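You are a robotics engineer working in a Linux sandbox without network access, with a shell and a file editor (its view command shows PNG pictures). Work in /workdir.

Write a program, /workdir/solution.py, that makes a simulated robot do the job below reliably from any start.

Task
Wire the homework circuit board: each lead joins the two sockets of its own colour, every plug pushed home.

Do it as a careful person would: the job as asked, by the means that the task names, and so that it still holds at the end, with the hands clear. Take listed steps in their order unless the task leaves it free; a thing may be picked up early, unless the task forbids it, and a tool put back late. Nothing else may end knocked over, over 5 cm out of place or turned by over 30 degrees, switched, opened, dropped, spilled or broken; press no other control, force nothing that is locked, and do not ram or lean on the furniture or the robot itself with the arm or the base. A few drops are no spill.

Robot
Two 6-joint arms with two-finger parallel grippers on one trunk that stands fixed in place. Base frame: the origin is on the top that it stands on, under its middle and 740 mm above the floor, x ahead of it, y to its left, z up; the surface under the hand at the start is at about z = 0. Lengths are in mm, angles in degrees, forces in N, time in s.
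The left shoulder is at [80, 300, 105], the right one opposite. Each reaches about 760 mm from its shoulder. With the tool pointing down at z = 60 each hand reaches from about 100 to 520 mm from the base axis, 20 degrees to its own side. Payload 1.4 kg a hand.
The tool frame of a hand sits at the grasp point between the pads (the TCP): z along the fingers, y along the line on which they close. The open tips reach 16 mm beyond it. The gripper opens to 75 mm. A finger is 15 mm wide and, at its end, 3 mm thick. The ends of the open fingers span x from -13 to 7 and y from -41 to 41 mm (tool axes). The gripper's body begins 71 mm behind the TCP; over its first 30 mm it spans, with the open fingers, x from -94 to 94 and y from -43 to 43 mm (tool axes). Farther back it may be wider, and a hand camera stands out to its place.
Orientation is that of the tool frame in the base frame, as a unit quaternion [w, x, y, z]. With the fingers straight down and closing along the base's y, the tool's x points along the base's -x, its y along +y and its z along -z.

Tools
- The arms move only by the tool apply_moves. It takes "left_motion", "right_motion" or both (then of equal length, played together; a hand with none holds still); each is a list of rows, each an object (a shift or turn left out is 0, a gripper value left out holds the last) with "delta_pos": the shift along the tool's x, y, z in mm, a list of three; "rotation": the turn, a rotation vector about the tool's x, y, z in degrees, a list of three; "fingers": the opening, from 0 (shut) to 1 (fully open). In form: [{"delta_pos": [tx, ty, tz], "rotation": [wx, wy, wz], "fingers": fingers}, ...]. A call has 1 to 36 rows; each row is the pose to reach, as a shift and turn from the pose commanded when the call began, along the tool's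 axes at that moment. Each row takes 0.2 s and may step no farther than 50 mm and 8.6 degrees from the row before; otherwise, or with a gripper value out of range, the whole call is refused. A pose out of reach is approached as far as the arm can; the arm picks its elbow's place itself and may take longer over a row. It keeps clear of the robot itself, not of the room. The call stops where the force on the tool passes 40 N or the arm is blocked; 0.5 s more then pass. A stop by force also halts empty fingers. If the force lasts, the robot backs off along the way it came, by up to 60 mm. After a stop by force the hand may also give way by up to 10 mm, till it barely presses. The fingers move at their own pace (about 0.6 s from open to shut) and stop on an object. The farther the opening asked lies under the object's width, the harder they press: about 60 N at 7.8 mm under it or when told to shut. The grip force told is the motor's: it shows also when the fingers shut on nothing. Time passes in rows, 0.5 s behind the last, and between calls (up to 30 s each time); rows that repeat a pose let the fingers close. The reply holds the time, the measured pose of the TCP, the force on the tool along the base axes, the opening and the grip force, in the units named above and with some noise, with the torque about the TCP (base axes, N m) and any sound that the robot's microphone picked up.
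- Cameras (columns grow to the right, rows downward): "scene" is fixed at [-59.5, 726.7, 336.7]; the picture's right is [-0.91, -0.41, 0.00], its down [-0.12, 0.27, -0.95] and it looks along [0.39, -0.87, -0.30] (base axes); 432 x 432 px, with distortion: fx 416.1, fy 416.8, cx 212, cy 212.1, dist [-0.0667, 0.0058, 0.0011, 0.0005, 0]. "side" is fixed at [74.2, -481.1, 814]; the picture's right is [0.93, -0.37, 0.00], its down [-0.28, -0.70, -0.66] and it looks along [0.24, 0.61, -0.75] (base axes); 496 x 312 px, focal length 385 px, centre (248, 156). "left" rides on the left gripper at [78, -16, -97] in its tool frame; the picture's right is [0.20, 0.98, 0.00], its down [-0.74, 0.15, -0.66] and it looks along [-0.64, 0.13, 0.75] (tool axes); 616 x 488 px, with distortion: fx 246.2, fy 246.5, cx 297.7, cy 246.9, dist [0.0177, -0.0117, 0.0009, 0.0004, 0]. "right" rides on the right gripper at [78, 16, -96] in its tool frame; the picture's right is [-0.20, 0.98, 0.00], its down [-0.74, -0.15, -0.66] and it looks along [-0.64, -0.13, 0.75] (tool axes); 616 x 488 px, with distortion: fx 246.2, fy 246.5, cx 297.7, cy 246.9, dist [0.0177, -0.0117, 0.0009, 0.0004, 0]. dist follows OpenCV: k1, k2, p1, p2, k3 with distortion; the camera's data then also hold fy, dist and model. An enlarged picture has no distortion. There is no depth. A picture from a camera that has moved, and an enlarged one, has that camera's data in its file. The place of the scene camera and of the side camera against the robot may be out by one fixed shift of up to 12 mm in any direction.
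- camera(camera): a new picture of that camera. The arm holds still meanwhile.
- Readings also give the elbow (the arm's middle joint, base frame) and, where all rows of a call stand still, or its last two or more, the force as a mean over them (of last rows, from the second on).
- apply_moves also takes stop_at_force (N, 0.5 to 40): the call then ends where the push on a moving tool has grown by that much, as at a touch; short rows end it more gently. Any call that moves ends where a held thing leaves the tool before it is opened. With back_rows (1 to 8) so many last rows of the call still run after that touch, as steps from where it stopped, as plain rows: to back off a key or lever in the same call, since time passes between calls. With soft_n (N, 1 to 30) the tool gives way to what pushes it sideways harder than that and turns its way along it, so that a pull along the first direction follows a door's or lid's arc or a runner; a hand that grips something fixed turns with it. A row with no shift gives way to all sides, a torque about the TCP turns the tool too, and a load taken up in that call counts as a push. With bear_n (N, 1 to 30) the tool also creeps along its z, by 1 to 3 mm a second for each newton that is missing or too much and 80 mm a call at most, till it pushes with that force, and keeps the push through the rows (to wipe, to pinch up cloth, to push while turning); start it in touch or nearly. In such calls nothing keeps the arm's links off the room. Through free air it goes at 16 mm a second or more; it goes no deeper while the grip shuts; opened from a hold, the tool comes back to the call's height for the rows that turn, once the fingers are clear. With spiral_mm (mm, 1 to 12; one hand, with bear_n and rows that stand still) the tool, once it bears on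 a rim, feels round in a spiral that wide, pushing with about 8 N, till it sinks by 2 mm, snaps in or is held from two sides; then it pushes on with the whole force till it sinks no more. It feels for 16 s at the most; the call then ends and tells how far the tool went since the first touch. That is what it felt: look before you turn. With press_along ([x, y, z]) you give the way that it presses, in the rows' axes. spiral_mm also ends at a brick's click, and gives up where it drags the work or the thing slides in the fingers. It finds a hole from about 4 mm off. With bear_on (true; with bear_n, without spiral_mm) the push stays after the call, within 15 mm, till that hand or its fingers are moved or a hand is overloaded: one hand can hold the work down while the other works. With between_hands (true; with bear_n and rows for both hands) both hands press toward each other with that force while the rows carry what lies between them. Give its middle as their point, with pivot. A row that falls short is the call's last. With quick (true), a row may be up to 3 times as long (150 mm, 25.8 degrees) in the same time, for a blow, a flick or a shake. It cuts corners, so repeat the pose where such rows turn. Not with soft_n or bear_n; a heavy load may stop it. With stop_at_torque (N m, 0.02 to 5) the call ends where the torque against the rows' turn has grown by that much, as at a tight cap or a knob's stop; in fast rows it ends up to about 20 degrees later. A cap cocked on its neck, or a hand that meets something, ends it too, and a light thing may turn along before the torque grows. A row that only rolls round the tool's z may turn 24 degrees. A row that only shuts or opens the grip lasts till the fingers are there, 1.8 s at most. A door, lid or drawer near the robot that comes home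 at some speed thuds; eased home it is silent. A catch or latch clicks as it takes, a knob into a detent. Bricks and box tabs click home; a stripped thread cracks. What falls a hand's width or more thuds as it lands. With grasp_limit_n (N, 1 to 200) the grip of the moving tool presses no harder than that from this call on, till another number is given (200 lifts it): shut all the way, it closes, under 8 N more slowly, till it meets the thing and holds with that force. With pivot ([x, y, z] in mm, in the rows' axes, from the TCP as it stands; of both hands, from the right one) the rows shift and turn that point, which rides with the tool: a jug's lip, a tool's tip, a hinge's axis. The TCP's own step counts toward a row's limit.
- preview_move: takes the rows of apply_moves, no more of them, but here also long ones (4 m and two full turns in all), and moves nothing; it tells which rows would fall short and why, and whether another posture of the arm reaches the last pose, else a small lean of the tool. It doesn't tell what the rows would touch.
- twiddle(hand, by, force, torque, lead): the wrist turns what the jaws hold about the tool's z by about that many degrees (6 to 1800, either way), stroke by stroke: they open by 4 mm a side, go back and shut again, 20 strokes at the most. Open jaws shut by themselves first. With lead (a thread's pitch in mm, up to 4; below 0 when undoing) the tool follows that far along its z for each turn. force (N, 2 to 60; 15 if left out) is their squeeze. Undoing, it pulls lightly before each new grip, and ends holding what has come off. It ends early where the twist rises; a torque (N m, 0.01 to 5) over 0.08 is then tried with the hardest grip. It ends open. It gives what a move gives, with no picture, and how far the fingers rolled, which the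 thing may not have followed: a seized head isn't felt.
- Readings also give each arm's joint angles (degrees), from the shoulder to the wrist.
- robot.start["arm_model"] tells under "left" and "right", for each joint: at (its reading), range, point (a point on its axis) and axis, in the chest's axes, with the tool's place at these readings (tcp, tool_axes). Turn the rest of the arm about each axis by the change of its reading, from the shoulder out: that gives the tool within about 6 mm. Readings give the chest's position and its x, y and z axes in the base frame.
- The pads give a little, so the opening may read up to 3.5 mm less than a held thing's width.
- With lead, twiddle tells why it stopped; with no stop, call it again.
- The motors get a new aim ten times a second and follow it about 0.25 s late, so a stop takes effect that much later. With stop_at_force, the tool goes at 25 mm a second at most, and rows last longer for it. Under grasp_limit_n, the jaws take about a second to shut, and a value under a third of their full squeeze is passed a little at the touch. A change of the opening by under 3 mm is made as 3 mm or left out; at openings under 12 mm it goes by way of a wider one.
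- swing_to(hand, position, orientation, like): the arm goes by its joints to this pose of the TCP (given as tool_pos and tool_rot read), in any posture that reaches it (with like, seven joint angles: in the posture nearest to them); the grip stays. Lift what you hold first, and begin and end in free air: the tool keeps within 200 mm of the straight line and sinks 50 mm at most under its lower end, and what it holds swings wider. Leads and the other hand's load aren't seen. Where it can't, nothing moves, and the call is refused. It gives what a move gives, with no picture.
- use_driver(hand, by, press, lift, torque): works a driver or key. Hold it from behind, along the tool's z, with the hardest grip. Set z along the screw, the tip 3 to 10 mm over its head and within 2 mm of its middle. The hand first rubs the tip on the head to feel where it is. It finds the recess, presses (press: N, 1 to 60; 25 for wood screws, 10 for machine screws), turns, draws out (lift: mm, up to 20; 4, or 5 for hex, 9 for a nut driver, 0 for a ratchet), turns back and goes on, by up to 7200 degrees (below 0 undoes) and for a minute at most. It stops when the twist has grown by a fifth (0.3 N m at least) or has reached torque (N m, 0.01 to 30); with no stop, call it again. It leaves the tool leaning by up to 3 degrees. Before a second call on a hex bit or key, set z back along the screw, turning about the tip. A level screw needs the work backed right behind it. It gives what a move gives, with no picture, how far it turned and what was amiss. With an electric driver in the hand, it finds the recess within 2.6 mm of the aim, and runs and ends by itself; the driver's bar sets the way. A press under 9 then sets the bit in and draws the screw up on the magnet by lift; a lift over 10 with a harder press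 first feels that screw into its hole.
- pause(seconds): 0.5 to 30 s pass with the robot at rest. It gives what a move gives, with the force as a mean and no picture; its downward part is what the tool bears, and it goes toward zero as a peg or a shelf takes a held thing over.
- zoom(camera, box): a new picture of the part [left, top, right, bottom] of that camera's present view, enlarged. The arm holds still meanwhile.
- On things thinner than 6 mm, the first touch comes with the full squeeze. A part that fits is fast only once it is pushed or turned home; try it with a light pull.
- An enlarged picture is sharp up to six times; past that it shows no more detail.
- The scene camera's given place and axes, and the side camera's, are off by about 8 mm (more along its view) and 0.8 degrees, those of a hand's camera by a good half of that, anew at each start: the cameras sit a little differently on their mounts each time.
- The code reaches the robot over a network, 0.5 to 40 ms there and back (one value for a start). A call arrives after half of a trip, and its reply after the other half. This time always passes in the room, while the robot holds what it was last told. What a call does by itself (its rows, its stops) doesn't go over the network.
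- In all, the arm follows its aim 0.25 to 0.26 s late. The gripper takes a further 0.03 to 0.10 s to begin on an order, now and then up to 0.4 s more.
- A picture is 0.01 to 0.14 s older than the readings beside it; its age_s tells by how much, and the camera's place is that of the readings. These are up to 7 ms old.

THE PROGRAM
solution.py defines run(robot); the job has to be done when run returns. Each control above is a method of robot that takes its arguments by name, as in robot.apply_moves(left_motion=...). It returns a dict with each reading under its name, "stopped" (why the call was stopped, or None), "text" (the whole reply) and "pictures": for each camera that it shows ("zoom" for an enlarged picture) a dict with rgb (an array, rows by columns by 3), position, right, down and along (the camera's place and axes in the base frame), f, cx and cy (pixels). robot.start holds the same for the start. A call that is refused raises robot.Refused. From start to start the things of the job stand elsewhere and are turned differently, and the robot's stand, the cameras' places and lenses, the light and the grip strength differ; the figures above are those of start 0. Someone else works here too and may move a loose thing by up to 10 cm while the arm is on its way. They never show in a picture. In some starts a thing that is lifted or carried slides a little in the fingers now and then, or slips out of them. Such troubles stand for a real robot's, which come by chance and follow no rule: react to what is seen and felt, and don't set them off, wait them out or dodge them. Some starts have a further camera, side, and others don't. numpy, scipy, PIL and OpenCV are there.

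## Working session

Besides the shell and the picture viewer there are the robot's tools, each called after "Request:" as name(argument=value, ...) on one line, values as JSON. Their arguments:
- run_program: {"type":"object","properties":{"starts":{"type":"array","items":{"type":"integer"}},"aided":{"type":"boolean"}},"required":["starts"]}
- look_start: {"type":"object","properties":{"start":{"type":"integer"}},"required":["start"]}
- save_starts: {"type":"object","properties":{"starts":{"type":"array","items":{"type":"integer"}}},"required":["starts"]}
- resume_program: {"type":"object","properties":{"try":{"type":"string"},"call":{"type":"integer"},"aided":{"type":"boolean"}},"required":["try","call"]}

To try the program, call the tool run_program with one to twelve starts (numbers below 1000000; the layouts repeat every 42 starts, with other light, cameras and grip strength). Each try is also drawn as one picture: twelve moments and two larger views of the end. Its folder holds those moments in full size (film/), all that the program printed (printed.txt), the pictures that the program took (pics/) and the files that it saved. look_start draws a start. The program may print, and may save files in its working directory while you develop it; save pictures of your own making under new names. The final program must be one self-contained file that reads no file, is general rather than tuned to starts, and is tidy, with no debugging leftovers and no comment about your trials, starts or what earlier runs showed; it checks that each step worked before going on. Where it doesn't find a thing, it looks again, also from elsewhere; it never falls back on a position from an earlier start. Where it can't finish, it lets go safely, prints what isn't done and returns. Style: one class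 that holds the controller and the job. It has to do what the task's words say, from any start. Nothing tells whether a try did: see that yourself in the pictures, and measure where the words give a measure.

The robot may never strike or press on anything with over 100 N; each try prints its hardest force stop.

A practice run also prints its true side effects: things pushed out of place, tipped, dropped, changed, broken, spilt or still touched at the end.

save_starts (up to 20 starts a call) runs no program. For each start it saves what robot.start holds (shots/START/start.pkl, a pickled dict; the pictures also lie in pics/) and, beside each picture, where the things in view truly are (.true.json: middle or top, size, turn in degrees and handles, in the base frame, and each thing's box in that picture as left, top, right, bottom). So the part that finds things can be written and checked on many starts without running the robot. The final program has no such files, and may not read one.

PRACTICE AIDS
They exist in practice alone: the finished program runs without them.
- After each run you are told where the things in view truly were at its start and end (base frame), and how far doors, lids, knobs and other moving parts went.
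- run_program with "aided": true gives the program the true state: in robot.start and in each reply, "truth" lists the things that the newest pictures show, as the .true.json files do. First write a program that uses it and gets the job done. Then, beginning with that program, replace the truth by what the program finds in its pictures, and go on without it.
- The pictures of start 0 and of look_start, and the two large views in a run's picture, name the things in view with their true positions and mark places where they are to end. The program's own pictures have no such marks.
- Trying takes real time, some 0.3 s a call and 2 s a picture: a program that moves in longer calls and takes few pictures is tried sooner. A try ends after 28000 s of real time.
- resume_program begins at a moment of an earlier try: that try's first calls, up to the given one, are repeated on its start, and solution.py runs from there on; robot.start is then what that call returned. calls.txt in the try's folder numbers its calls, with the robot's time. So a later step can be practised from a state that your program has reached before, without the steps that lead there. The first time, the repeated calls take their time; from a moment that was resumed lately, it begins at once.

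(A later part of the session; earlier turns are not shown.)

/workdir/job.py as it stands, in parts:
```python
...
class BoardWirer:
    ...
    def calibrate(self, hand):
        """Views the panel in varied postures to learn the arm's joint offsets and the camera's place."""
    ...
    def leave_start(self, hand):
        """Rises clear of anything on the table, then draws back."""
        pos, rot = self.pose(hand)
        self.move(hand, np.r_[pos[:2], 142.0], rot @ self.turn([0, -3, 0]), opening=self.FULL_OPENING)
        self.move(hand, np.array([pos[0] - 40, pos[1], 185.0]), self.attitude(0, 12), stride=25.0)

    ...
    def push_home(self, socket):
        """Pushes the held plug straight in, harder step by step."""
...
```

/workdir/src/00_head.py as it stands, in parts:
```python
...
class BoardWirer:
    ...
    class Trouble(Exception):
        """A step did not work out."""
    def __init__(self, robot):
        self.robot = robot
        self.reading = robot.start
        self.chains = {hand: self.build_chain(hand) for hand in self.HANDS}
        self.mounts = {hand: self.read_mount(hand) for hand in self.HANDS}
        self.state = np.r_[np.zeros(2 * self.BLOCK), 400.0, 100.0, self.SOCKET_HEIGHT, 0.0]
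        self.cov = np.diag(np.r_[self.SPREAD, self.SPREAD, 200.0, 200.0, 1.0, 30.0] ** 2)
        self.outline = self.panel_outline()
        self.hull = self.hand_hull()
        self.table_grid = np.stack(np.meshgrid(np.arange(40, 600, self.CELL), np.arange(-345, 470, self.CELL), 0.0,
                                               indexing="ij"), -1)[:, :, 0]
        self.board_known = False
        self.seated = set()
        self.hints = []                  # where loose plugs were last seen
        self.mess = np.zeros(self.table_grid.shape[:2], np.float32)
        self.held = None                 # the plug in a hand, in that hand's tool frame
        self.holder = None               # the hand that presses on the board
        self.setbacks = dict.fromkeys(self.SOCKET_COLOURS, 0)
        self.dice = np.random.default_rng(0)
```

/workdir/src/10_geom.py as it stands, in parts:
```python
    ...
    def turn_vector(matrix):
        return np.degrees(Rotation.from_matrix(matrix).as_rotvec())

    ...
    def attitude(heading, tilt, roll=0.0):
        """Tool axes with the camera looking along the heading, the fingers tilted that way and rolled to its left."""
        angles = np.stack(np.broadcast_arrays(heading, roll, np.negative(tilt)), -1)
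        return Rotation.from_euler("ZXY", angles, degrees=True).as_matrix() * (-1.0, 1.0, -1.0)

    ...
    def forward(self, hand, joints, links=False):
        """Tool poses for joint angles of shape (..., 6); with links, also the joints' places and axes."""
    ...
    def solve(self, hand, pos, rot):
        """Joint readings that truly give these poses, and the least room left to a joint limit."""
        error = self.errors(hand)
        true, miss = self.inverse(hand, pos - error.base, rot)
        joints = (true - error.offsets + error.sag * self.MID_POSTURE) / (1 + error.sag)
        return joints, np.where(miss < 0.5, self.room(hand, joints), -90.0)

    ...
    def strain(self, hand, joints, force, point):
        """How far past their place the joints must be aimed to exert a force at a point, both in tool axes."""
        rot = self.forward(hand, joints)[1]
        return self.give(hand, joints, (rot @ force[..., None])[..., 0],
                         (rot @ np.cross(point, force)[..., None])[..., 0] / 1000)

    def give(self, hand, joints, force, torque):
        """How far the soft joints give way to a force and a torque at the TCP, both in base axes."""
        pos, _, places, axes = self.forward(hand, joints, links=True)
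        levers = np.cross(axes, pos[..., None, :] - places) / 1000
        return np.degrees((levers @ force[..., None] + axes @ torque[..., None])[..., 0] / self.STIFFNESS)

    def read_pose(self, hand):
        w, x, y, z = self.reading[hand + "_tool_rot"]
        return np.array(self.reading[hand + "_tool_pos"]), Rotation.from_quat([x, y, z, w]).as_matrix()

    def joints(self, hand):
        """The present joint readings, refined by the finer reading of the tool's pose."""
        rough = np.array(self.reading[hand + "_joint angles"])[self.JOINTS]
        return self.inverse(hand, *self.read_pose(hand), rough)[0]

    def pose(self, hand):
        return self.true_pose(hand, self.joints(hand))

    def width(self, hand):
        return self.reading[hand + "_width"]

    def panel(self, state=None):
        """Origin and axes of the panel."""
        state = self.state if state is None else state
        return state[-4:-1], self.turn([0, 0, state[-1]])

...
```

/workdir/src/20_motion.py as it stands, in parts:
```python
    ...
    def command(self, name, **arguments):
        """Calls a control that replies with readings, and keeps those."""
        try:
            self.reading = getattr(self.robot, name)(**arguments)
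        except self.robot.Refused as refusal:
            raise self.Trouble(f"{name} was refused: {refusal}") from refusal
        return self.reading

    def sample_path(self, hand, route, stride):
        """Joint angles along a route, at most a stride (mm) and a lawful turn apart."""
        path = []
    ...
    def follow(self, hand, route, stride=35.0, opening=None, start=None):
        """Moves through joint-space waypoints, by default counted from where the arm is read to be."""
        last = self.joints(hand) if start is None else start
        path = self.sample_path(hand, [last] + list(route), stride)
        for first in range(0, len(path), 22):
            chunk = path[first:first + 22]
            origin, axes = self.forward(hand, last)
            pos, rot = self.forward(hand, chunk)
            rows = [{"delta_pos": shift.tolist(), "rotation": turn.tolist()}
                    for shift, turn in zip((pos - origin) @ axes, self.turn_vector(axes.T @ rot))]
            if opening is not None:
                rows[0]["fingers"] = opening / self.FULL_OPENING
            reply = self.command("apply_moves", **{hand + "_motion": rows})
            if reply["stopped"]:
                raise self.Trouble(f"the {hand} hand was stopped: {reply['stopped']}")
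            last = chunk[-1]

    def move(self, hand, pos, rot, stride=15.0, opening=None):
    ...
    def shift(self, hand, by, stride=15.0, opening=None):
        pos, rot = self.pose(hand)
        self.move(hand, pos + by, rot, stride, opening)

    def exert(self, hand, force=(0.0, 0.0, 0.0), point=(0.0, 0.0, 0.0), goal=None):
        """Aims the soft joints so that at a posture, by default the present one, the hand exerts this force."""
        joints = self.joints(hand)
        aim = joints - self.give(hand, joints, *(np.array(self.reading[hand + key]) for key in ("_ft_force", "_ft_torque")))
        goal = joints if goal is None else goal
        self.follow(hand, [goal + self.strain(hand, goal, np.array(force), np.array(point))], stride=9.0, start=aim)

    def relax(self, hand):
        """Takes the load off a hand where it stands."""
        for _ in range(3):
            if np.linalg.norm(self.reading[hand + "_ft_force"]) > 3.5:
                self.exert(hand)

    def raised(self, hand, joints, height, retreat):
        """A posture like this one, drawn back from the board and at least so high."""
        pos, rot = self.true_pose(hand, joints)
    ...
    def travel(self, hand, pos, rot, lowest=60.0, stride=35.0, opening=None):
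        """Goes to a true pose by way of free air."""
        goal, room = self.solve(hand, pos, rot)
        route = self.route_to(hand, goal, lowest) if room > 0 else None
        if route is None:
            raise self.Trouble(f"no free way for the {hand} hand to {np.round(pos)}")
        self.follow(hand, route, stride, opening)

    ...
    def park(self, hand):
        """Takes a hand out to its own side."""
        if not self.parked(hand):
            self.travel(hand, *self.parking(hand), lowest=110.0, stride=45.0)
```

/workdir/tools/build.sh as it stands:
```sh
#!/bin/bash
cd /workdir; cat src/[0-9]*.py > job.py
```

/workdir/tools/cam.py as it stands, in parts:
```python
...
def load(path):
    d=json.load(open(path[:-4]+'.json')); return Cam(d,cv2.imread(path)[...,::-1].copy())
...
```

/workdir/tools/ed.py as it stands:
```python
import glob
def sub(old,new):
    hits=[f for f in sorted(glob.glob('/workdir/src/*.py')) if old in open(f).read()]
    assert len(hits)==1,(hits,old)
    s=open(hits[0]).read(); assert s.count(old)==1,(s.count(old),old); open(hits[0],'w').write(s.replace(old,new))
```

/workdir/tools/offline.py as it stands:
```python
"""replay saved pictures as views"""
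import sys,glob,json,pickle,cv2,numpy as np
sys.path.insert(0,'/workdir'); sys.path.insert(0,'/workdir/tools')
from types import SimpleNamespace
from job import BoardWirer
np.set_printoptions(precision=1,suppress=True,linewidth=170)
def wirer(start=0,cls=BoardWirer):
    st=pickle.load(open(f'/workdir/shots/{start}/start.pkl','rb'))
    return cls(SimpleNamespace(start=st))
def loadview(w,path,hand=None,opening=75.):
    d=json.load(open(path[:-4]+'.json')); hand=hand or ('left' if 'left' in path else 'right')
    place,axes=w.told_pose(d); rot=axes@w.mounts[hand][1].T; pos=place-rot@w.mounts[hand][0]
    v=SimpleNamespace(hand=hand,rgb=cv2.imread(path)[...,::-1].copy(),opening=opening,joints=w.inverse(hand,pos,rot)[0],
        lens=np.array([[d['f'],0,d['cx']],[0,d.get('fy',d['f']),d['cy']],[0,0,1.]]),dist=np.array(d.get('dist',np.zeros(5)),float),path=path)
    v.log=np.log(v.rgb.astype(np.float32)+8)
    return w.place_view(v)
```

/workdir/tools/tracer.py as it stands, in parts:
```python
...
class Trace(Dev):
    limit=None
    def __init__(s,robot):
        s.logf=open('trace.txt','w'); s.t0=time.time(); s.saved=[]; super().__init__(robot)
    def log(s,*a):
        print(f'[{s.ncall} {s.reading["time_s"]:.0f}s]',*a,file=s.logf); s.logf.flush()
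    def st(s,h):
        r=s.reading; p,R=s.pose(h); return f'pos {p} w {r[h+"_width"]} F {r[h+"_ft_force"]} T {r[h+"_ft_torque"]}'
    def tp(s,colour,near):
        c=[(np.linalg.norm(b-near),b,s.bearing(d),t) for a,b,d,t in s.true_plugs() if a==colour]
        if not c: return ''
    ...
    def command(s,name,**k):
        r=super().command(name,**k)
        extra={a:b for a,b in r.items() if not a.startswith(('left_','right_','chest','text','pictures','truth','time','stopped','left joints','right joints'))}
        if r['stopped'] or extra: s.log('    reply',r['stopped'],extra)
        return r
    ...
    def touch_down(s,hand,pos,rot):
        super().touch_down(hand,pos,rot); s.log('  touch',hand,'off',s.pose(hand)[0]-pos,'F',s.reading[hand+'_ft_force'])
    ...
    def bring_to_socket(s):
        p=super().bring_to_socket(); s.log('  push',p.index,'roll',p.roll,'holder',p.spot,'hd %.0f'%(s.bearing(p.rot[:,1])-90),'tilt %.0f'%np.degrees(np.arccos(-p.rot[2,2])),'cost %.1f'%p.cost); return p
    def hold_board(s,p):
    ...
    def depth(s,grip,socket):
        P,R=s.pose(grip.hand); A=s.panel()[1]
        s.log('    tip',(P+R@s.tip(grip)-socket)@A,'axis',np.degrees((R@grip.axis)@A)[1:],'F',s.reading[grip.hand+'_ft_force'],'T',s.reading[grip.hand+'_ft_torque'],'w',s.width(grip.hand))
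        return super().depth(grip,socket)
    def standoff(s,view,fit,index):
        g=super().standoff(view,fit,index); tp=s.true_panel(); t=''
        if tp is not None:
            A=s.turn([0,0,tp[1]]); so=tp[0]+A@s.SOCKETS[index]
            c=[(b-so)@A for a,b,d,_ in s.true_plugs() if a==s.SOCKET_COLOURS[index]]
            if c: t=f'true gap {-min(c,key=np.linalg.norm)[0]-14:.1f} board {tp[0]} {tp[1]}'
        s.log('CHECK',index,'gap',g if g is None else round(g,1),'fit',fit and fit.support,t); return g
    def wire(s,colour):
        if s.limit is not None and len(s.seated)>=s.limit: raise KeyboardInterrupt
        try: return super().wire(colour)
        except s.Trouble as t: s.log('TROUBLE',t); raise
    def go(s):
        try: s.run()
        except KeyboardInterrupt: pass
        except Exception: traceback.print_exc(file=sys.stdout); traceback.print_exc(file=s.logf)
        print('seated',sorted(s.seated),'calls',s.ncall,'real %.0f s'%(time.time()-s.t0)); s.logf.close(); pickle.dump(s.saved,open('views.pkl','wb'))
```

```bash
cd /workdir; head -90 runs/012_start0/trace.txt | cut -c1-230
```

```text
[36 56s] survey left [331. 184. 149.] yellow(234,228,91|1.26) blue(264,211,93|1.10) blue(305,213,92|0.98) black(379,213,89|1.12) black(339,214,90|1.18)
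[37 56s]   inspect black [339. 214.] -> [338.9 214.5   5.9] 89 score 1.18 lead 0.93 sup 0.90 true [345.8 208.    6. ] 87 tilt 90
[38 56s]   inspect black [379. 213.] -> [379.5 213.9   5.7] 90 score 1.20 lead 0.95 sup 0.90 true [385.8 206.    6. ] 87 tilt 90
[38 56s] PLAN black [339. 214.] right flip 0.0 tilt 35.0 ahead 10.2 open 25.0 cost 0.0 land None
[42 69s]   inspect black [339. 214.] -> [338.2 218.4   6.2] 89 score 1.12 lead 0.66 sup 0.97 true [345.8 208.    6. ] 87 tilt 90
[44 70s]   low look [337.8 217.7   5.8] 90 sup 0.90
[48 75s]   touch right off [16.  22.7 23.8] F [8.3, 9.8, 0.7]
[51 78s] TROUBLE the fingers did not close on the black plug alone
[56 90s] survey left [331. 185. 151.] yellow(234,228,91|1.26) blue(264,211,92|1.10) blue(305,212,92|0.99) black(379,213,90|1.11) black(341,214,84|1.17)
[57 90s]   inspect black [341. 214.] -> [341.5 215.4   5.9] 85 score 1.14 lead 0.82 sup 0.90 true [348.4 209.    6. ] 82 tilt 90
[58 90s]   inspect black [379. 213.] -> [379.2 213.7   5.7] 89 score 1.20 lead 0.97 sup 0.90 true [385.8 206.    6. ] 87 tilt 90
[58 90s] PLAN black [342. 215.] right flip 0.0 tilt 35.0 ahead 13.2 open 25.0 cost 0.6 land None
[62 102s]   inspect black [342. 215.] -> [342.  220.1   6.1] 84 score 1.10 lead 0.61 sup 0.97 true [348.4 209.    6. ] 82 tilt 90
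[64 104s]   low look [339.8 219.8   6. ] 85 sup 0.94
[68 108s]   touch right off [21.2 31.1 40.4] F [-7.6, -7.9, -2.2]
[71 112s] TROUBLE the fingers did not close on the black plug alone
[78 127s] survey left [331. 186. 151.] yellow(234,228,91|1.26) blue(264,211,92|1.11) blue(305,212,92|0.97) black(379,213,89|1.13) black(342,215,83|1.14)
[79 127s]   inspect black [342. 215.] -> [341.8 215.4   5.9] 84 score 1.15 lead 0.81 sup 0.90 true [348.4 209.    6. ] 82 tilt 90
[80 127s]   inspect black [379. 213.] -> [379.1 213.6   5.7] 89 score 1.20 lead 0.94 sup 0.90 true [385.8 206.    6. ] 87 tilt 90
[80 127s] PLAN black [342. 215.] right flip 0.0 tilt 40.0 ahead 11.3 open 25.0 cost 0.8 land None
[84 140s]   inspect black [342. 215.] -> [341.8 219.6   6. ] 84 score 1.06 lead 0.51 sup 0.97 true [348.4 209.    6. ] 82 tilt 90
[86 142s]   low look [340.4 220.6   5.9] 85 sup 0.81
[91 146s]   touch right off [-4.7 -2.5  1.8] F [3.1, 3.7, 1.3]
[93 148s]   picked w 10.5 60.0 held [-4.5 -0.  16.8]
[95 153s]   held change [ -1.4  -4.7 -16.   -0.1   0. ] sup 0.52 vis 0.65
[96 153s]   socket moved [ 0.3  0.7 -0.1] vs filtered [-0.   0.1 -0.1]
[98 156s]   held change [-1.8  0.3  0.4 -0.2  0.2] sup 0.52 vis 0.65
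[99 156s]   socket moved [-0.4  1.3  0.4] vs filtered [0.  0.1 0.4]
[99 156s]   push 3 roll 15.0 holder [ 15. 123.  36.] hd -60 tilt 50 cost 3.2
[105 165s]   touch left off [12.1 -4.4  5.5] F [-4.9, -1.5, -1.8]
[106 169s] TROUBLE the holding hand did not come to rest on the board
[114 182s]   touch right off [15.2 15.6 11.4] F [-0.5, -0.8, -1.1]
[119 193s] survey left [333. 185. 148.] yellow(234,229,91|1.27) blue(264,211,92|1.10) blue(305,213,92|0.97) black(357,140,25|0.99) black(376,208,68|1.14)
[121 196s] survey left [380.  -7. 127.] blue(304,212,92|1.04) black(355,142,26|0.92) black(374,205,71|1.10)
[123 200s] survey left [200. 180. 150.] yellow(192,230,92|1.13) yellow(233,230,90|1.01) blue(263,213,95|0.69) blue(304,214,97|0.57) black(374,210,62|0.78)
[126 207s] survey right [227. -90. 152.] yellow(234,236,91|0.80) red(310,-90,-148|0.80) red(287,-55,-148|0.86) blue(264,218,89|0.70) blue(305,218,88|0.65) black(357,146,27|0.88)
[127 207s]   inspect red [287. -55.] -> [285.3 -55.4   6. ] -146 score 1.22 lead 1.00 sup 0.90 true [282.4 -61.9   6. ] -148 tilt 90
[128 207s]   inspect red [310. -90.] -> [308.3 -90.6   6. ] -146 score 1.23 lead 1.00 sup 0.90 true [303.4 -96.9   6. ] -148 tilt 90
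[128 207s] PLAN red [285. -55.] left flip 0.0 tilt 35.0 ahead 10.2 open 25.0 cost 0.5 land None
[132 220s]   inspect red [285. -55.] -> [279.5 -60.2   6.1] -146 score 1.16 lead 0.67 sup 1.00 true [282.4 -61.9   6. ] -148 tilt 90
[134 222s]   low look [279.1 -60.3   5.9] -146 sup 1.00
[137 225s]   touch left off [ 14.5 -11.5   5.5] F [-0.3, 0.6, -0.9]
[139 227s]   picked w 10.9 60.0 held [-7.9 -0.  16.3]
[142 234s]   held change [-3.6 -6.5  2.2  0.2 -0.2] sup 0.32 vis 0.42
[143 234s]   socket moved [ 1.3 -1.2 -0.4] vs filtered [ 0.1 -0.1 -0.3]
[145 238s]   held change [ -2.8  -3.3 -17.6  -0.    0.1] sup 0.42 vis 0.65
[146 238s]   socket moved [ 0.  -0.1  0.4] vs filtered [ 0.  -0.1  0.4]
[148 241s]   held change [ 0.5 -0.9 -4.5  0.3 -0.1] sup 0.61 vis 0.77
[149 241s]   socket moved [ 0.3 -0.7 -0.3] vs filtered [-0.  -0.  -0.3]
[149 241s]   push 4 roll -15.0 holder [  15. -123.   36.] hd 60 tilt 60 cost 3.2
[155 251s]   touch right off [9.2 3.6 5.7] F [-2.8, -0.5, 0.3]
[157 258s]     reply stopped in row 12 (right hand): the arm was blocked (hand on something outside); the commanded pose is now the measured one {'stops so far': 1}
[157 258s] TROUBLE the right hand was stopped: stopped in row 12 (right hand): the arm was blocked (hand on something outside); the commanded pose is now the measured one
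[158 260s]     reply None {'stops so far': 1}
[159 262s]     reply None {'stops so far': 1}
[160 262s]     reply None {'stops so far': 1}
[161 266s]     reply None {'stops so far': 1}
[162 269s]     reply None {'stops so far': 1}
[163 270s]     reply None {'stops so far': 1}
[164 271s]     reply None {'stops so far': 1}
[165 272s]     reply None {'stops so far': 1}
[165 272s]   touch left off [10.5 -4.4  5.6] F [0.0, 0.9, -0.7]
[166 273s]     reply None {'stops so far': 1}
[167 274s]     reply None {'stops so far': 1}
[168 277s]     reply None {'stops so far': 1}
[169 277s] survey left [331. 184. 150.] yellow(234,229,91|1.26) red(357,70,16|1.21) blue(263,212,93|1.08) blue(305,213,93|0.95) black(357,141,24|0.99) black(376,209,69|1.14)
[170 277s]   inspect red [357.  70.] -> [357.   70.4   5.8] 17 score 1.07 lead 0.63 sup 0.94 true [358.1  62.    6. ] 15 tilt 90
[170 277s] PLAN red [357.  70.] right flip 0.0 tilt 35.0 ahead 10.2 open 25.0 cost 0.1 land None
[171 282s]     reply None {'stops so far': 1}
[172 287s]     reply None {'stops so far': 1}
[173 288s]     reply None {'stops so far': 1}
[174 288s]   inspect red [357.  70.] -> [359.4  71.3   6. ] 16 score 0.96 lead 0.71 sup 0.84 true [358.1  62.    6. ] 15 tilt 90
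[175 289s]     reply None {'stops so far': 1}
[176 289s]   low look [359.1  72.1   6.2] 17 sup 0.74
[177 290s]     reply None {'stops so far': 1}
[178 292s]     reply None {'stops so far': 1}
[178 292s]   touch right off [ 7.9 11.6 13.4] F [0.5, 1.3, -1.4]
[179 293s]     reply None {'stops so far': 1}
[180 294s]     reply None {'stops so far': 1}
[181 296s]     reply None {'stops so far': 1}
[181 296s] TROUBLE the fingers did not close on the red plug alone
[182 300s]     reply None {'stops so far': 1}
[183 303s]     reply None {'stops so far': 1}
[184 303s] survey left [332. 184. 151.] yellow(234,229,91|1.26) red(357,70,17|1.22) blue(264,212,92|1.10) blue(305,213,92|0.96) black(357,140,24|1.00) black(376,209,69|1.13)
[185 303s]   inspect red [357.  70.] -> [357.1  70.8   5.9] 18 score 1.07 lead 0.56 sup 0.94 true [358.2  62.9   6. ] 16 tilt 90
[185 303s] PLAN red [357.  71.] left flip 0.0 tilt 35.0 ahead 10.2 open 25.0 cost 0.3 land None
[186 308s]     reply None {'stops so far': 1}
[187 308s]   inspect red [357.  71.] -> [356.5  70.8   5.8] 18 score 0.99 lead 0.79 sup 0.77 true [358.2  62.9   6. ] 16 tilt 90
[188 309s]     reply None {'stops so far': 1}
[189 309s]   low look [355.   70.2   5.9] 18 sup 0.71
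```

```bash
cd /workdir; cat > /tmp/k.py <<'E'
import sys; sys.path.insert(0,'/workdir/tools')
from offline import *
np.set_printoptions(precision=2)
w=wirer(0); log=pickle.load(open('runs/011_start0/log.pkl','rb'))
for k,(tilt,aim,q,F,Fm,T,stop) in enumerate(log):
    if k%33 in (0,1,2,3,8,9,10,11,12,13,14,15,16,17,18,32):
        pos,_,places,axes=w.forward('left',q,links=True); tau=-(np.cross(axes,pos-places)/1000@F+axes@T)
        print(tilt,'dq',aim-q,'tau',tau,'F',F,'T',T,'stop' if stop else '')
print(w.chains['left'].points,w.chains['left'].tcp,w.chains['left'].axes)
E
python3 /tmp/k.py
```

```text
30 dq [ 0.34 -0.32  0.01 -0.27  0.43  0.37] tau [ 0.33 -0.28 -0.25 -0.05 -0.16 -0.  ] F [-0.1, 0.9, -0.9] T [-0.02, 0.01, 0.04] 
30 dq [ 0.23 -0.1   0.06  0.1  -0.07 -0.15] tau [-0.13 -0.03 -0.48 -0.36  0.08 -0.04] F [-1.5, -0.9, 0.2] T [-0.01, -0.02, 0.01] 
30 dq [ 0.4  -0.28 -0.06  0.03  0.19  0.54] tau [-0.13  0.05  0.53  0.38  0.07  0.05] F [1.8, 0.3, -0.1] T [-0.01, 0.03, -0.06] 
30 dq [-0.01 -0.05 -0.11  0.17 -0.32  0.24] tau [ 0.15  0.02  0.27  0.2  -0.05 -0.  ] F [0.8, 0.7, -0.1] T [-0.03, 0.0, 0.01] 
30 dq [ 0.12 -0.09  0.21 -0.1  -0.08  0.02] tau [-0.29  0.44  0.54  0.16  0.16 -0.05] F [0.6, -0.8, 1.5] T [-0.02, 0.04, 0.01] 
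30 dq [ 0.11 -0.09  0.29 -0.18 -0.05  0.13] tau [ 0.09  0.14  0.08 -0.03 -0.03  0.  ] F [-0.3, 0.2, 0.6] T [-0.02, 0.02, 0.0] 
30 dq [ 0.16  0.45  0.7  -1.25 -0.08  0.06] tau [ 0.11  1.52  1.26  0.19  0.04 -0.04] F [-1.1, 0.0, 5.3] T [-0.08, -0.02, 0.01] 
30 dq [ 0.26  1.11  1.2  -2.3  -0.01  0.15] tau [-0.12  2.8   2.42  0.39  0.08 -0.01] F [-1.4, -0.8, 9.9] T [0.02, 0.08, 0.0] 
30 dq [ 0.18  1.81  1.55 -3.13  0.03  0.17] tau [-0.06  3.28  2.11 -0.13  0.09 -0.02] F [-4.4, -1.4, 12.5] T [-0.03, 0.12, -0.02] 
30 dq [ 0.11  2.57  1.95 -4.13 -0.1   0.12] tau [ 0.21  4.33  2.21 -0.63 -0.05  0.01] F [-8.2, -1.6, 17.2] T [-0.03, 0.19, -0.02] 
30 dq [ 0.08  4.18  2.45 -5.86 -0.16  0.08] tau [ 0.12  6.41  3.53 -0.67  0.06 -0.05] F [-11.1, -2.8, 25.2] T [-0.06, 0.23, 0.0] 
30 dq [ 0.18  5.48  3.28 -8.15 -0.02  0.16] tau [ 0.04  8.15  4.52 -0.89  0.16 -0.05] F [-13.8, -3.7, 32.5] T [-0.13, 0.39, -0.04] 
30 dq [ -0.63   7.33   3.83 -11.49   3.07  -3.37] tau [-0.37  0.97  0.14 -0.52  0.26 -0.09] F [-2.9, -2.0, 4.7] T [-0.09, 0.13, -0.01] stop
30 dq [  0.36   6.52   3.71 -10.39  -0.46  -0.89] tau [-0.02  1.25  0.39 -0.51  0.03 -0.08] F [-3.3, -1.2, 5.8] T [-0.01, 0.15, 0.06] stop
30 dq [  0.52   6.71   3.73 -14.68  -0.46   1.19] tau [ 0.04  1.43  0.24 -0.82 -0.03 -0.08] F [-4.6, -1.4, 7.1] T [0.02, 0.19, 0.07] stop
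30 dq [-0.2  -0.41 -1.08  3.13 -0.32  0.4 ] tau [-0.06 -0.27 -0.54 -0.3  -0.01 -0.01] F [-0.9, -0.5, -0.6] T [0.03, 0.03, 0.02] 
0 dq [-0.11  0.03 -0.29  0.28 -0.3   0.36] tau [-0.15 -0.09 -0.45 -0.33  0.11  0.01] F [-1.1, -1.0, 0.0] T [-0.02, -0.01, -0.04] 
0 dq [ 0.19 -0.38 -0.19  0.15 -0.07  0.15] tau [-0.08 -0.15 -0.3  -0.13  0.   -0.03] F [-0.4, -0.6, -0.5] T [0.06, 0.03, 0.01] 
0 dq [ 0.06 -0.27 -0.02  0.   -0.19 -0.3 ] tau [ 0.06  0.06  0.25  0.19 -0.04  0.01] F [0.6, 0.5, 0.0] T [0.0, -0.01, 0.01] 
0 dq [-0.01 -0.11 -0.05  0.15 -0.25  0.31] tau [-0.02 -0.04 -0.1  -0.05  0.01  0.02] F [-0.2, -0.1, -0.1] T [-0.01, 0.0, -0.02] 
0 dq [ 0.26 -0.05  0.16 -0.14  0.11  0.14] tau [ 0.28  0.1   0.05 -0.06 -0.16  0.01] F [-0.5, 0.9, 0.5] T [-0.02, 0.0, 0.03] 
0 dq [ 0.22 -0.1   0.22 -0.15  0.11  0.22] tau [-0.03  0.05  0.24  0.16  0.02  0.  ] F [0.7, 0.2, 0.0] T [-0.01, 0.01, 0.0] 
0 dq [ 0.22 -0.    0.11 -0.1   0.    0.1 ] tau [ 0.15  0.1   0.03 -0.11 -0.11  0.03] F [-0.4, 0.5, 0.7] T [-0.01, 0.04, 0.0] 
0 dq [ 0.19  0.4   0.47 -0.76  0.04  0.19] tau [ 0.05  0.77  0.85  0.09 -0.04  0.02] F [0.6, 0.5, 3.0] T [-0.01, -0.04, 0.0] 
0 dq [ 0.18  0.86  1.1  -1.85  0.04  0.18] tau [ 0.02  1.83  1.89  0.1  -0.05  0.04] F [1.1, 0.7, 7.3] T [-0.02, -0.1, -0.02] 
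0 dq [ 0.3   1.4   1.73 -3.01  0.04  0.19] tau [ 0.04  2.72  2.64 -0.21 -0.06 -0.02] F [1.3, 0.6, 11.9] T [-0.09, 0.04, 0.04] 
0 dq [ 0.21  2.51  2.72 -5.09 -0.07  0.1 ] tau [-0.23  4.51  4.41 -0.25 -0.05  0.04] F [2.5, 0.3, 19.4] T [-0.04, 0.03, -0.04] 
0 dq [ 0.12  3.89  3.53 -7.1  -0.26  0.01] tau [-0.12  5.85  4.77 -1.11 -0.15  0.02] F [-0.2, -0.5, 26.2] T [-0.04, -0.05, -0.03] 
0 dq [ 0.25  4.02  3.43 -6.05 -3.69  1.34] tau [ 0.62  5.62  4.64 -1.14 -0.67  0.17] F [-1.4, 2.4, 25.8] T [-0.02, 0.07, -0.05] 
0 dq [ 0.25  4.22  3.06 -8.68  0.25 -0.61] tau [-0.07  5.74  4.33 -1.53 -0.2  -0.07] F [-1.3, -1.2, 26.8] T [-0.11, 0.07, 0.06] 
0 dq [ 0.06  4.34  3.62 -9.14 -0.78  1.17] tau [-0.47  6.39  5.08 -1.29  0.02  0.06] F [-0.4, -1.8, 28.8] T [-0.05, -0.11, -0.11] 
0 dq [ 0.1  -0.41 -0.18  0.15 -0.13  0.1 ] tau [-0.14  0.01  0.39  0.39  0.08 -0.02] F [1.5, 0.0, -0.5] T [0.03, -0.02, 0.01] 
[[ 60.  300.1  64. ]
 [ 80.  299.9 104.9]
 [195.  299.2 342.6]
 [447.  297.6 353.3]
 [485.2 297.4 278.6]
 [445.1 297.6 244. ]] [398.7 297.2 113.8] [[ 0.    0.   -1.  ]
 [ 0.01  1.    0.  ]
 [ 0.01  1.    0.  ]
 [ 0.01  1.    0.  ]
 [ 1.   -0.01 -0.02]
 [ 0.02  0.    1.  ]]
```

```bash
cd /workdir; python3 - <<'E'
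import sys; sys.path.insert(0,'tools')
from ed import sub
sub('''            raise self.Trouble(f"{name} was refused: {refusal}") from refusal
        return self.reading
''','''            raise self.Trouble(f"{name} was refused: {refusal}") from refusal
        if self.reading["stopped"]:
            self.aims.update({hand: self.joints(hand) for hand in self.HANDS if hand + "_motion" in arguments})
        return self.reading
''')
sub('''            last = chunk[-1]
''','''            last = self.aims[hand] = chunk[-1]
''')
sub('''        joints = self.joints(hand)
        aim = joints - self.give(hand, joints, *(np.array(self.reading[hand + key]) for key in ("_ft_force", "_ft_torque")))
        goal = joints if goal is None else goal
        self.follow(hand, [goal + self.strain(hand, goal, np.array(force), np.array(point))], stride=9.0, start=aim)

    def relax(self, hand):
        """Takes the load off a hand where it stands."""
        for _ in range(3):
            if np.linalg.norm(self.reading[hand + "_ft_force"]) > 3.5:
                self.exert(hand)
''','''        goal = self.joints(hand) if goal is None else goal
        aim = goal + self.strain(hand, goal, np.array(force), np.array(point))
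        self.follow(hand, [aim], stride=12.0, start=self.aims[hand])

    def lag(self, hand):
        """Where the tool is, from where it is aimed."""
        return self.read_pose(hand)[0] - self.forward(hand, self.aims[hand])[0]

    def relax(self, hand):
        """Takes the load off a hand where it stands."""
        if np.linalg.norm(self.lag(hand)) > 3.0:
            self.exert(hand)
''')
sub('''        rot = self.forward(hand, joints)[1]
        return self.give(hand, joints, (rot @ force[..., None])[..., 0],
                         (rot @ np.cross(point, force)[..., None])[..., 0] / 1000)

    def give(self, hand, joints, force, torque):
        """How far the soft joints give way to a force and a torque at the TCP, both in base axes."""
        pos, _, places, axes = self.forward(hand, joints, links=True)
        levers = np.cross(axes, pos[..., None, :] - places) / 1000
        return np.degrees((levers @ force[..., None] + axes @ torque[..., None])[..., 0] / self.STIFFNESS)
''','''        pos, rot, places, axes = self.forward(hand, joints, links=True)
        levers = np.cross(axes, (pos + rot @ point)[..., None, :] - places) / 1000
        return np.degrees((levers @ rot @ force[..., None])[..., 0] / self.STIFFNESS)
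''')
sub('''        self.board_known = False
''','''        self.aims = {hand: self.joints(hand) for hand in self.HANDS}
        self.board_known = False
''')
sub('''        for _ in range(3):
            if self.reading[hand + "_ft_force"][2] > 4.0:
                break
            self.shift(hand, -2.5 * self.UP)
        self.exert(hand)
''','''        for depth in (6.0, 9.0, 12.0):
            if self.lag(hand)[2] > 2.8:
                break
            self.follow(hand, [self.solve(hand, pos - depth * self.UP, rot)[0]], start=self.aims[hand])
        rest = np.r_[pos[:2], self.pose(hand)[0][2]]
        self.follow(hand, [self.solve(hand, rest, rot)[0]], start=self.aims[hand])
''')
E
sed -i "s/'left joints','right joints'))}/'left joints','right joints','stops so'))}/" tools/tracer.py
cat > solution.py <<'E'
import sys; sys.path.insert(0,'/workdir/tools')
from tracer import *
class X(Trace):
    def show(s,tag,h,R0):
        o,A=s.panel(); P,R=s.pose(h); r=s.reading
        s.log(tag,'at',(P+R@s.FINGER_OUTLINE[2]-o)@A,'turn',s.turn_vector(R@R0.T),'lag',s.lag(h),'dq',s.aims[h]-s.joints(h),'F',r[h+'_ft_force'],'T',r[h+'_ft_torque'])
    def run(s):
        for h in s.HANDS: s.leave_start(h)
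        s.park('left'); s.calibrate('right'); h='right'; o,A=s.panel(); c=s.FINGER_OUTLINE[2]
        for tilt,spot in ((45,(20,-8,36)),(16,(22,-79,36))):
            R=s.attitude(40,tilt); P=o+A@spot-R@c; s.log('room',s.solve(h,P,R)[1])
            for mode in ('small','big','bear'):
                try:
                    s.travel(h,P+[0,0,30],R,lowest=150.,opening=0.); s.touch_down(h,P,R); rest=s.joints(h); s.show(mode,h,R)
                    if mode=='bear':
                        for k in range(3):
                            r=s.command('apply_moves',right_motion=[{}]*15,bear_n=25,bear_on=True,press_along=(-R[2]).tolist()); s.show('  bear',h,R)
                        print(r['text'][:600]); s.command('pause',seconds=2); s.show('  pause',h,R)
                        for k in range(12):
                            if s.reading[h+'_ft_force'][2]<3: break
                            s.shift(h,[0,0,20.]); s.show('  up',h,R)
                    else:
                        for f in (range(4,33,4) if mode=='small' else (15,30)):
                            s.exert(h,-f*R[2],c,rest); s.show(f'  {f}',h,R)
                except s.Trouble as t: s.log('TROUBLE',t); s.show('  after',h,R)
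                if mode!='bear': s.exert(h,goal=rest); s.show('  relaxed',h,R)
                s.shift(h,[0,0,30.])
def run(robot):
    X(robot).go()
E
tools/build.sh; python3 -c "import solution"
```

```text
(no output)
```

Request:
run_program(starts=[0], aided=true)

```text
start 0: the program ran to its end; ended at 89 s after 59 calls; force stops 0; side effects: none; picture: runs/013_start0/film.png
truly, at the start (base frame, mm): yellow test lead middle [212.0, 104.0, 6.0]; yellow banana plug middle [201.0, 231.0, 6.0], turned -1.0 degrees; yellow banana plug middle [242.0, 230.0, 6.0], turned -1.0 degrees; blue test lead middle [286.0, 86.0, 4.0]; blue banana plug middle [271.0, 212.0, 6.0], turned 0.0 degrees; blue banana plug middle [312.0, 212.0, 6.0], turned 0.0 degrees; red test lead middle [391.0, -26.0, 4.0]; black test lead middle [352.0, 93.0, 4.0]; black banana plug middle [346.0, 212.0, 6.0], turned -3.0 degrees; black banana plug middle [386.0, 210.0, 6.0], turned -3.0 degrees; homework circuit board middle [520.0, 115.0, 62.0], turned -82.0 degrees; yellow fish t-shirt middle [476.0, 628.0, 32.0], its own corners (two of the hem, then the upper outer ends) [[458.0, 619.0, 21.0], [479.0, 613.0, 1.0], [495.0, 688.0, 1.0], [500.0, 523.0, 8.0]], the middle of its top edge [538.0, 624.0, 1.0], 19% lying open
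truly, at the end (base frame, mm): yellow test lead middle [212.0, 104.0, 6.0]; yellow banana plug middle [201.0, 231.0, 6.0], turned -1.0 degrees; yellow banana plug middle [242.0, 230.0, 6.0], turned -1.0 degrees; blue test lead middle [286.0, 86.0, 4.0]; blue banana plug middle [271.0, 212.0, 6.0], turned 0.0 degrees; blue banana plug middle [312.0, 212.0, 6.0], turned 0.0 degrees; red test lead middle [391.0, -26.0, 4.0]; red banana plug middle [300.0, -99.0, 6.0], turned 122.0 degrees; red banana plug middle [279.0, -64.0, 6.0], turned 122.0 degrees; black test lead middle [352.0, 93.0, 4.0]; black banana plug middle [346.0, 212.0, 6.0], turned -3.0 degrees; black banana plug middle [386.0, 210.0, 6.0], turned -3.0 degrees; homework circuit board middle [520.0, 115.0, 62.0], turned -82.0 degrees; yellow fish t-shirt middle [476.0, 628.0, 32.0], its own corners (two of the hem, then the upper outer ends) [[458.0, 619.0, 21.0], [479.0, 613.0, 1.0], [495.0, 688.0, 1.0], [500.0, 523.0, 8.0]], the middle of its top edge [538.0, 624.0, 1.0], 19% lying open
time_s: 72.7
left_tool_pos: [269.3, 398.5, 191.3]
left_tool_rot: [0.172, -0.171, 0.969, 0.032]
left_ft_force: [0.2, -0.7, 0.0]
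left_mean force: [0.01, -0.27, -0.01]
left_ft_torque: [0.01, -0.04, -0.01]
left_width: 75.1
left_finger_force: 0.1
left_joint angles: [-25.4, -15.8, 0.0, 102.8, 72.9, 88.3, -5.1]
left_elbow: [13.0, 278.1, 359.1]
right_tool_pos: [562.8, 122.4, 69.0]
right_tool_rot: [0.551, -0.283, 0.764, 0.181]
right_ft_force: [-13.4, -13.6, 23.9]
right_mean force: [-8.42, -9.47, 20.97]
right_still pressing with: 25
right_ft_torque: [-0.48, 0.25, -0.33]
right_width: 0.0
right_finger_for
seated [] calls 59 real 94 s
```

```bash
cd /workdir; cat runs/013_start0/trace.txt | cut -c1-250
```

```text
[19 29s] room 43.40490755974788
[22 35s]   touch right off [-0.4  0.3  2.5] F [-2.4, -0.8, -1.2]
[22 35s] small at [19.7 -7.6 38.5] turn [ 0.1 -0.1  0. ] lag [-0.4  0.3  0.6] dq [-0.1  0.2 -0.2  0.2 -0.1 -0. ] F [-2.4, -0.8, -1.2] T [0.02, -0.03, -0.04]
[23 36s]   4 at [17.3 -9.8 36.6] turn [-0.6  0.4  0.1] lag [11.4  8.9 28.5] dq [0.1 1.7 1.1 2.5 0.  0.2] F [-2.5, -2.7, 1.9] T [0.02, -0.04, -0.05]
[24 38s]   8 at [17.2 -9.6 35.6] turn [-0.8  0.3  0. ] lag [26.2 21.8 55.5] dq [ 0.   3.2  2.2  5.9 -0.2  0.2] F [-2.6, -1.9, 6.5] T [0.03, -0.1, -0.03]
[25 39s]   12 at [ 16.8 -10.4  33.5] turn [-1.1  0.5  0.2] lag [42.  34.7 79. ] dq [ 0.1  4.6  3.4  9.  -0.1  0.4] F [-3.0, -2.2, 10.0] T [0.09, -0.17, -0.1]
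[26 40s]   16 at [16.6 -9.5 32.4] turn [-1.3  0.4 -0. ] lag [ 59.   50.4 100.8] dq [-0.1  6.1  4.6 12.4 -0.6  0.3] F [2.0, 0.9, 15.2] T [0.03, -0.15, 0.0]
[27 41s]   20 at [ 15.5 -11.9  29. ] turn [-1.7  0.8 -0.1] lag [ 76.4  63.6 117.6] dq [ 0.1  7.7  5.2 15.7 -0.6  0.3] F [0.3, 1.0, 17.6] T [0.12, -0.22, -0.07]
[28 42s]   24 at [ 15.5 -12.5  27.7] turn [-2.2  0.6 -0.5] lag [ 95.1  79.3 133.7] dq [-0.   9.2  6.4 18.9 -1.2  0.3] F [0.2, 0.3, 21.2] T [0.15, -0.32, -0.05]
[29 43s]   28 at [ 12.8 -15.5  20.9] turn [-3.   1.7 -0.5] lag [112.3  92.8 141.7] dq [ 0.2 10.4  7.6 21.3 -1.   0.3] F [-0.5, -0.7, 24.3] T [0.24, -0.44, -0.07]
[30 45s]     reply stopped in row 3 (right hand): the arm was blocked (hand on something outside); the commanded pose is now the measured one {}
[30 45s] TROUBLE the right hand was stopped: stopped in row 3 (right hand): the arm was blocked (hand on something outside); the commanded pose is now the measured one
[30 45s]   after at [31.4 -3.9 45.4] turn [ 1.6 -3.2 -1. ] lag [0. 0. 0.] dq [0. 0. 0. 0. 0. 0.] F [-3.4, -2.5, -1.6] T [0.0, 0.1, -0.01]
[31 46s]   relaxed at [ 15.6 -14.3  37. ] turn [-1.7  0.8 -0.1] lag [-3.  -6.7 -1.3] dq [ 0.1 -0.1  0.8 -2.7 -0.5  0.5] F [-5.5, -3.2, 0.1] T [0.05, -0.07, -0.08]
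[35 50s]   touch right off [ 0.4 -0.5  1.6] F [-6.2, -4.8, -1.9]
[35 50s] big at [20.5 -8.5 37.6] turn [ 0.3 -0.3 -0.3] lag [ 0.4 -0.5  0.1] dq [ 0.   0.4 -0.8  0.9 -0.2 -0.2] F [-6.2, -4.8, -1.9] T [0.06, -0.06, -0.06]
[36 53s]   15 at [ 17.5 -10.3  32.2] turn [-0.6  0.3 -0.3] lag [55.  46.5 96.2] dq [ 0.1  5.9  3.9 12.  -0.2  0.1] F [-3.4, -1.8, 12.6] T [0.12, -0.26, -0.03]
[37 56s]     reply stopped in row 10 (right hand): the arm was blocked (hand on something outside); the commanded pose is now the measured one {}
[37 56s] TROUBLE the right hand was stopped: stopped in row 10 (right hand): the arm was blocked (hand on something outside); the commanded pose is now the measured one
[37 56s]   after at [28.1 -3.2 43. ] turn [ 1.8 -2.6 -1.2] lag [ 0.  0. -0.] dq [0. 0. 0. 0. 0. 0.] F [-2.8, -1.6, 0.7] T [0.06, 0.05, -0.03]
[38 57s]   relaxed at [ 15.1 -10.   37.6] turn [-0.9  0.4 -0.1] lag [-5. -2.  0.] dq [-0.3  0.2  0.4 -1.9 -0.4  0.2] F [6.9, 6.1, 4.1] T [-0.03, 0.06, -0.02]
[42 62s]   touch right off [0.1 1.1 2.5] F [-2.9, -3.1, 0.1]
[42 62s] bear at [20.3 -6.9 38.6] turn [ 0.2 -0.2 -0.1] lag [0.1 1.1 1. ] dq [-0.1  0.   0.   0.2 -0.2 -0.1] F [-2.9, -3.1, 0.1] T [0.06, -0.04, 0.03]
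[43 66s]   bear at [55.7  8.3 32.6] turn [  7.9 -10.4  -1.6] lag [31.3 19.8 -6.7] dq [  0.    0.4 -10.6  23.6  -1.9  -0.1] F [-0.5, -0.3, 7.3] T [0.02, -0.1, -0.07]
[44 69s]   bear at [97.9 16.6 24.8] turn [ 15.3 -20.7  -4.4] lag [ 70.6  33.6 -15.1] dq [  0.8  -4.7 -14.3  45.4  -4.3  -0.1] F [0.0, -3.5, 12.3] T [0.14, -0.15, -0.08]
[45 73s]   bear at [99.3 17.6 16.6] turn [ 14.9 -21.7  -4.4] lag [ 71.8  34.9 -23.1] dq [  0.5  -5.7 -14.9  47.6  -5.    0.7] F [-13.4, -13.6, 23.9] T [-0.48, 0.25, -0.33]
[46 75s]   pause at [99.3 17.5 16.6] turn [ 14.8 -21.7  -4.5] lag [ 71.8  34.9 -23.1] dq [  0.5  -5.7 -14.9  47.5  -5.1   0.7] F [-13.9, -14.1, 24.2] T [-0.37, 0.4, -0.07]
[47 76s]   up at [101.1  17.9  20.7] turn [ 14.6 -20.3  -4.7] lag [  2.    0.6 -15.1] dq [ 0.2 -1.9  0.8 -0.1  0.4 -0.7] F [-15.3, -18.5, 19.9] T [0.44, 0.13, 0.56]
[48 77s]   up at [104.   17.   23.8] turn [ 13.5 -18.9  -4.5] lag [  3.2  -0.3 -16.1] dq [ 0.3 -2.2  1.6 -1.2  0.5  0.1] F [-13.4, -13.7, 16.3] T [0.45, -0.02, 0.03]
[49 78s]   up at [105.8  16.1  24.9] turn [ 11.9 -17.8  -4. ] lag [  2.2  -0.3 -18. ] dq [ 0.2 -2.2  1.3 -1.   0.4  0.6] F [-8.8, -10.1, 13.7] T [0.26, -0.3, 0.0]
[50 79s]   up at [106.2  15.7  26.3] turn [ 10.  -16.4  -3.4] lag [  0.8  -0.  -17.8] dq [ 0.  -2.2  1.7 -1.8  0.2  0.8] F [-8.2, -10.2, 12.7] T [0.33, -0.34, 0.09]
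[51 80s]   up at [106.3  16.1  25.3] turn [  8.7 -14.5  -3.3] lag [  0.5   0.6 -20. ] dq [ 0.1 -2.4  1.5 -1.3  0.3 -0.2] F [-2.4, -6.0, 8.1] T [0.21, -0.12, 0.15]
[52 81s]   up at [106.   15.6  26.1] turn [  7.4 -12.8  -3.5] lag [  0.2  -0.2 -18.4] dq [ 0.  -2.2  1.4 -1.3 -0.1 -0.3] F [1.1, -4.3, 5.1] T [0.23, -0.11, 0.14]
[53 82s]   up at [105.6  14.8  26.5] turn [  6.  -11.1  -3.5] lag [  0.   -0.5 -18.8] dq [ 0.1 -2.3  1.5 -1.5  0.1 -0.1] F [-0.3, -4.2, 2.9] T [0.07, -0.09, 0.05]
[54 83s] room -90.0
[54 83s] TROUBLE no free way for the right hand to [518.  26. 126.]
[54 83s]   after at [102.1  14.2  29.8] turn [ 21.9 -31.   -2.4] lag [ -2.7  -0.6 -25.4] dq [ 0.  -3.2  2.6 -3.   0.5  0. ] F [-2.1, -5.8, 0.1] T [-0.01, -0.06, -0.03]
[55 85s]   relaxed at [15.5  4.7 36.7] turn [ 19.1 -19.5   1.8] lag [-5.6 10.4 -0.8] dq [-0.4 -3.1  6.1 -5.1  2.6  0.3] F [4.5, 3.5, 5.7] T [-0.03, -0.19, -0.04]
[56 86s] TROUBLE no free way for the right hand to [518.  26. 126.]
[56 86s]   after at [-8.  -6.7 33.3] turn [ 13.9 -12.7   2.2] lag [-20.4 -13.4 -31.6] dq [-0.2 -2.2  0.3 -6.7  0.7  0. ] F [-8.8, -6.8, -2.7] T [0.03, -0.12, -0.04]
[57 87s]   relaxed at [-15.7 -19.6  -5.1] turn [ 12.4 -13.2   1. ] lag [-32.2 -16.4 -41.3] dq [-0.5 -2.4 -0.3 -8.6  1.4 -0.1] F [3.4, 2.3, 0.9] T [-0.01, 0.05, 0.03]
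[58 88s] TROUBLE no free way for the right hand to [518.  26. 126.]
[58 88s]   after at [-15.9 -19.5  22.4] turn [ 12.3 -13.2   1. ] lag [-0.2  0.1 -2.5] dq [-0.   0.  -0.6  0.6 -0.1 -0. ] F [-1.8, -1.3, -1.6] T [0.06, -0.05, 0.01]
```

```bash
cd /workdir; python3 - <<'E'
import sys; sys.path.insert(0,'tools')
from ed import sub
sub('''        if np.linalg.norm(self.lag(hand)) > 3.0:
            self.exert(hand)
''','''        for _ in range(2):
            if np.linalg.norm(self.lag(hand)) > 4.0:
                self.exert(hand)
''')
sub('''    def read_pose(self, hand):''','''    def strength(self, hand, joints, direction, point):
        """The force that an arm can exert before it trails its aim so far that it counts as blocked."""
        strain = self.strain(hand, joints, direction, point)
        (pos, rot), (aim, aim_rot) = self.forward(hand, joints), self.forward(hand, joints + strain)
        turn = np.linalg.norm(self.turn_vector(aim_rot @ np.swapaxes(rot, -1, -2)), axis=-1)
        return 1 / np.max([np.linalg.norm(aim - pos, axis=-1) / 190, np.abs(strain).max(-1) / 20, turn / 37], axis=0)

    def read_pose(self, hand):''')
sub('''        loaded = joints + self.strain(hand, joints, -self.HOLD_FORCE * rot[:, 2], self.FINGER_OUTLINE[2])
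''','''        force = np.minimum(self.strength(hand, joints, -rot[:, 2], self.FINGER_OUTLINE[2]), self.HOLD_FORCE)
        loaded = joints + self.strain(hand, joints, -force[:, None] * rot[:, 2], self.FINGER_OUTLINE[2])
''')
sub('''        cost = tilt / 60 + np.maximum''','''        cost = (self.HOLD_FORCE - force) / 5 + tilt / 90 + np.maximum''')
sub('''loaded=loaded[good], cost=cost[good])''','''loaded=loaded[good], force=force[good], cost=cost[good])''')
sub('''spot=holds.spot[choice], rot=holds.rot[choice])''','''spot=holds.spot[choice], rot=holds.rot[choice], force=holds.force[choice])''')
sub('''            self.exert(hand, -share * self.HOLD_FORCE * rot[2], corner, rest)
            if np.linalg.norm(self.pose(hand)[0] - pos) > 18:
''','''            self.exert(hand, -share * push.force * rot[2], corner, rest)
            if np.linalg.norm((self.pose(hand)[0] - pos) * (1, 1, 0.5)) > 8 + 10 * share:
''')
sub('''for share in (0.55, 1.0):''','''for share in (0.4, 1.0):''')
sub('''30.0, (14.0, 22.0, 29.0, 35.0)''','''32.0, (10.0, 14.0, 18.0, 22.0, 26.0, 30.0)''')
sub('''self.PUSH_FORCES[-1] * grip.axis''','''22.0 * grip.axis''')
sub('''(4, 16, 28, 40, 50, 60)''','''range(4, 61, 8)''')
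E
python3 - <<'E'
s=open('/workdir/tools/tracer.py').read()
s=s.replace("""        except s.Trouble as t: s.log('TROUBLE',t); raise""","""        except s.Trouble as t: s.log('TROUBLE',t); s.troubles+=1; raise""")
s=s.replace("len(s.seated)>=s.limit:","len(s.seated)>=s.limit or s.troubles>=s.patience:").replace("    limit=None\n","    limit=None; troubles=0; patience=99\n")
s=s.replace("""'w',s.width(grip.hand))""","""'dq',s.aims[grip.hand]-s.joints(grip.hand),'lag %.0f'%np.linalg.norm(s.lag(grip.hand)))""")
s=s.replace("""'cost %.1f'%p.cost); return p""","""'force %.0f'%p.force,'cost %.1f'%p.cost); return p""")
s=s.replace("""    def standoff(""","""    def push_home(s,socket):
        try: super().push_home(socket)
        except s.Trouble as t: s.log('   push stopped',t)
        s.depth(s.held,socket)
    def standoff(""")
open('/workdir/tools/tracer.py','w').write(s)
E
cat > solution.py <<'E'
import sys; sys.path.insert(0,'/workdir/tools')
from tracer import *
def run(robot):
    w=Trace(robot); w.limit=2; w.patience=2; w.go()
E
tools/build.sh; python3 -c "import solution"
```

```text
(no output)
```

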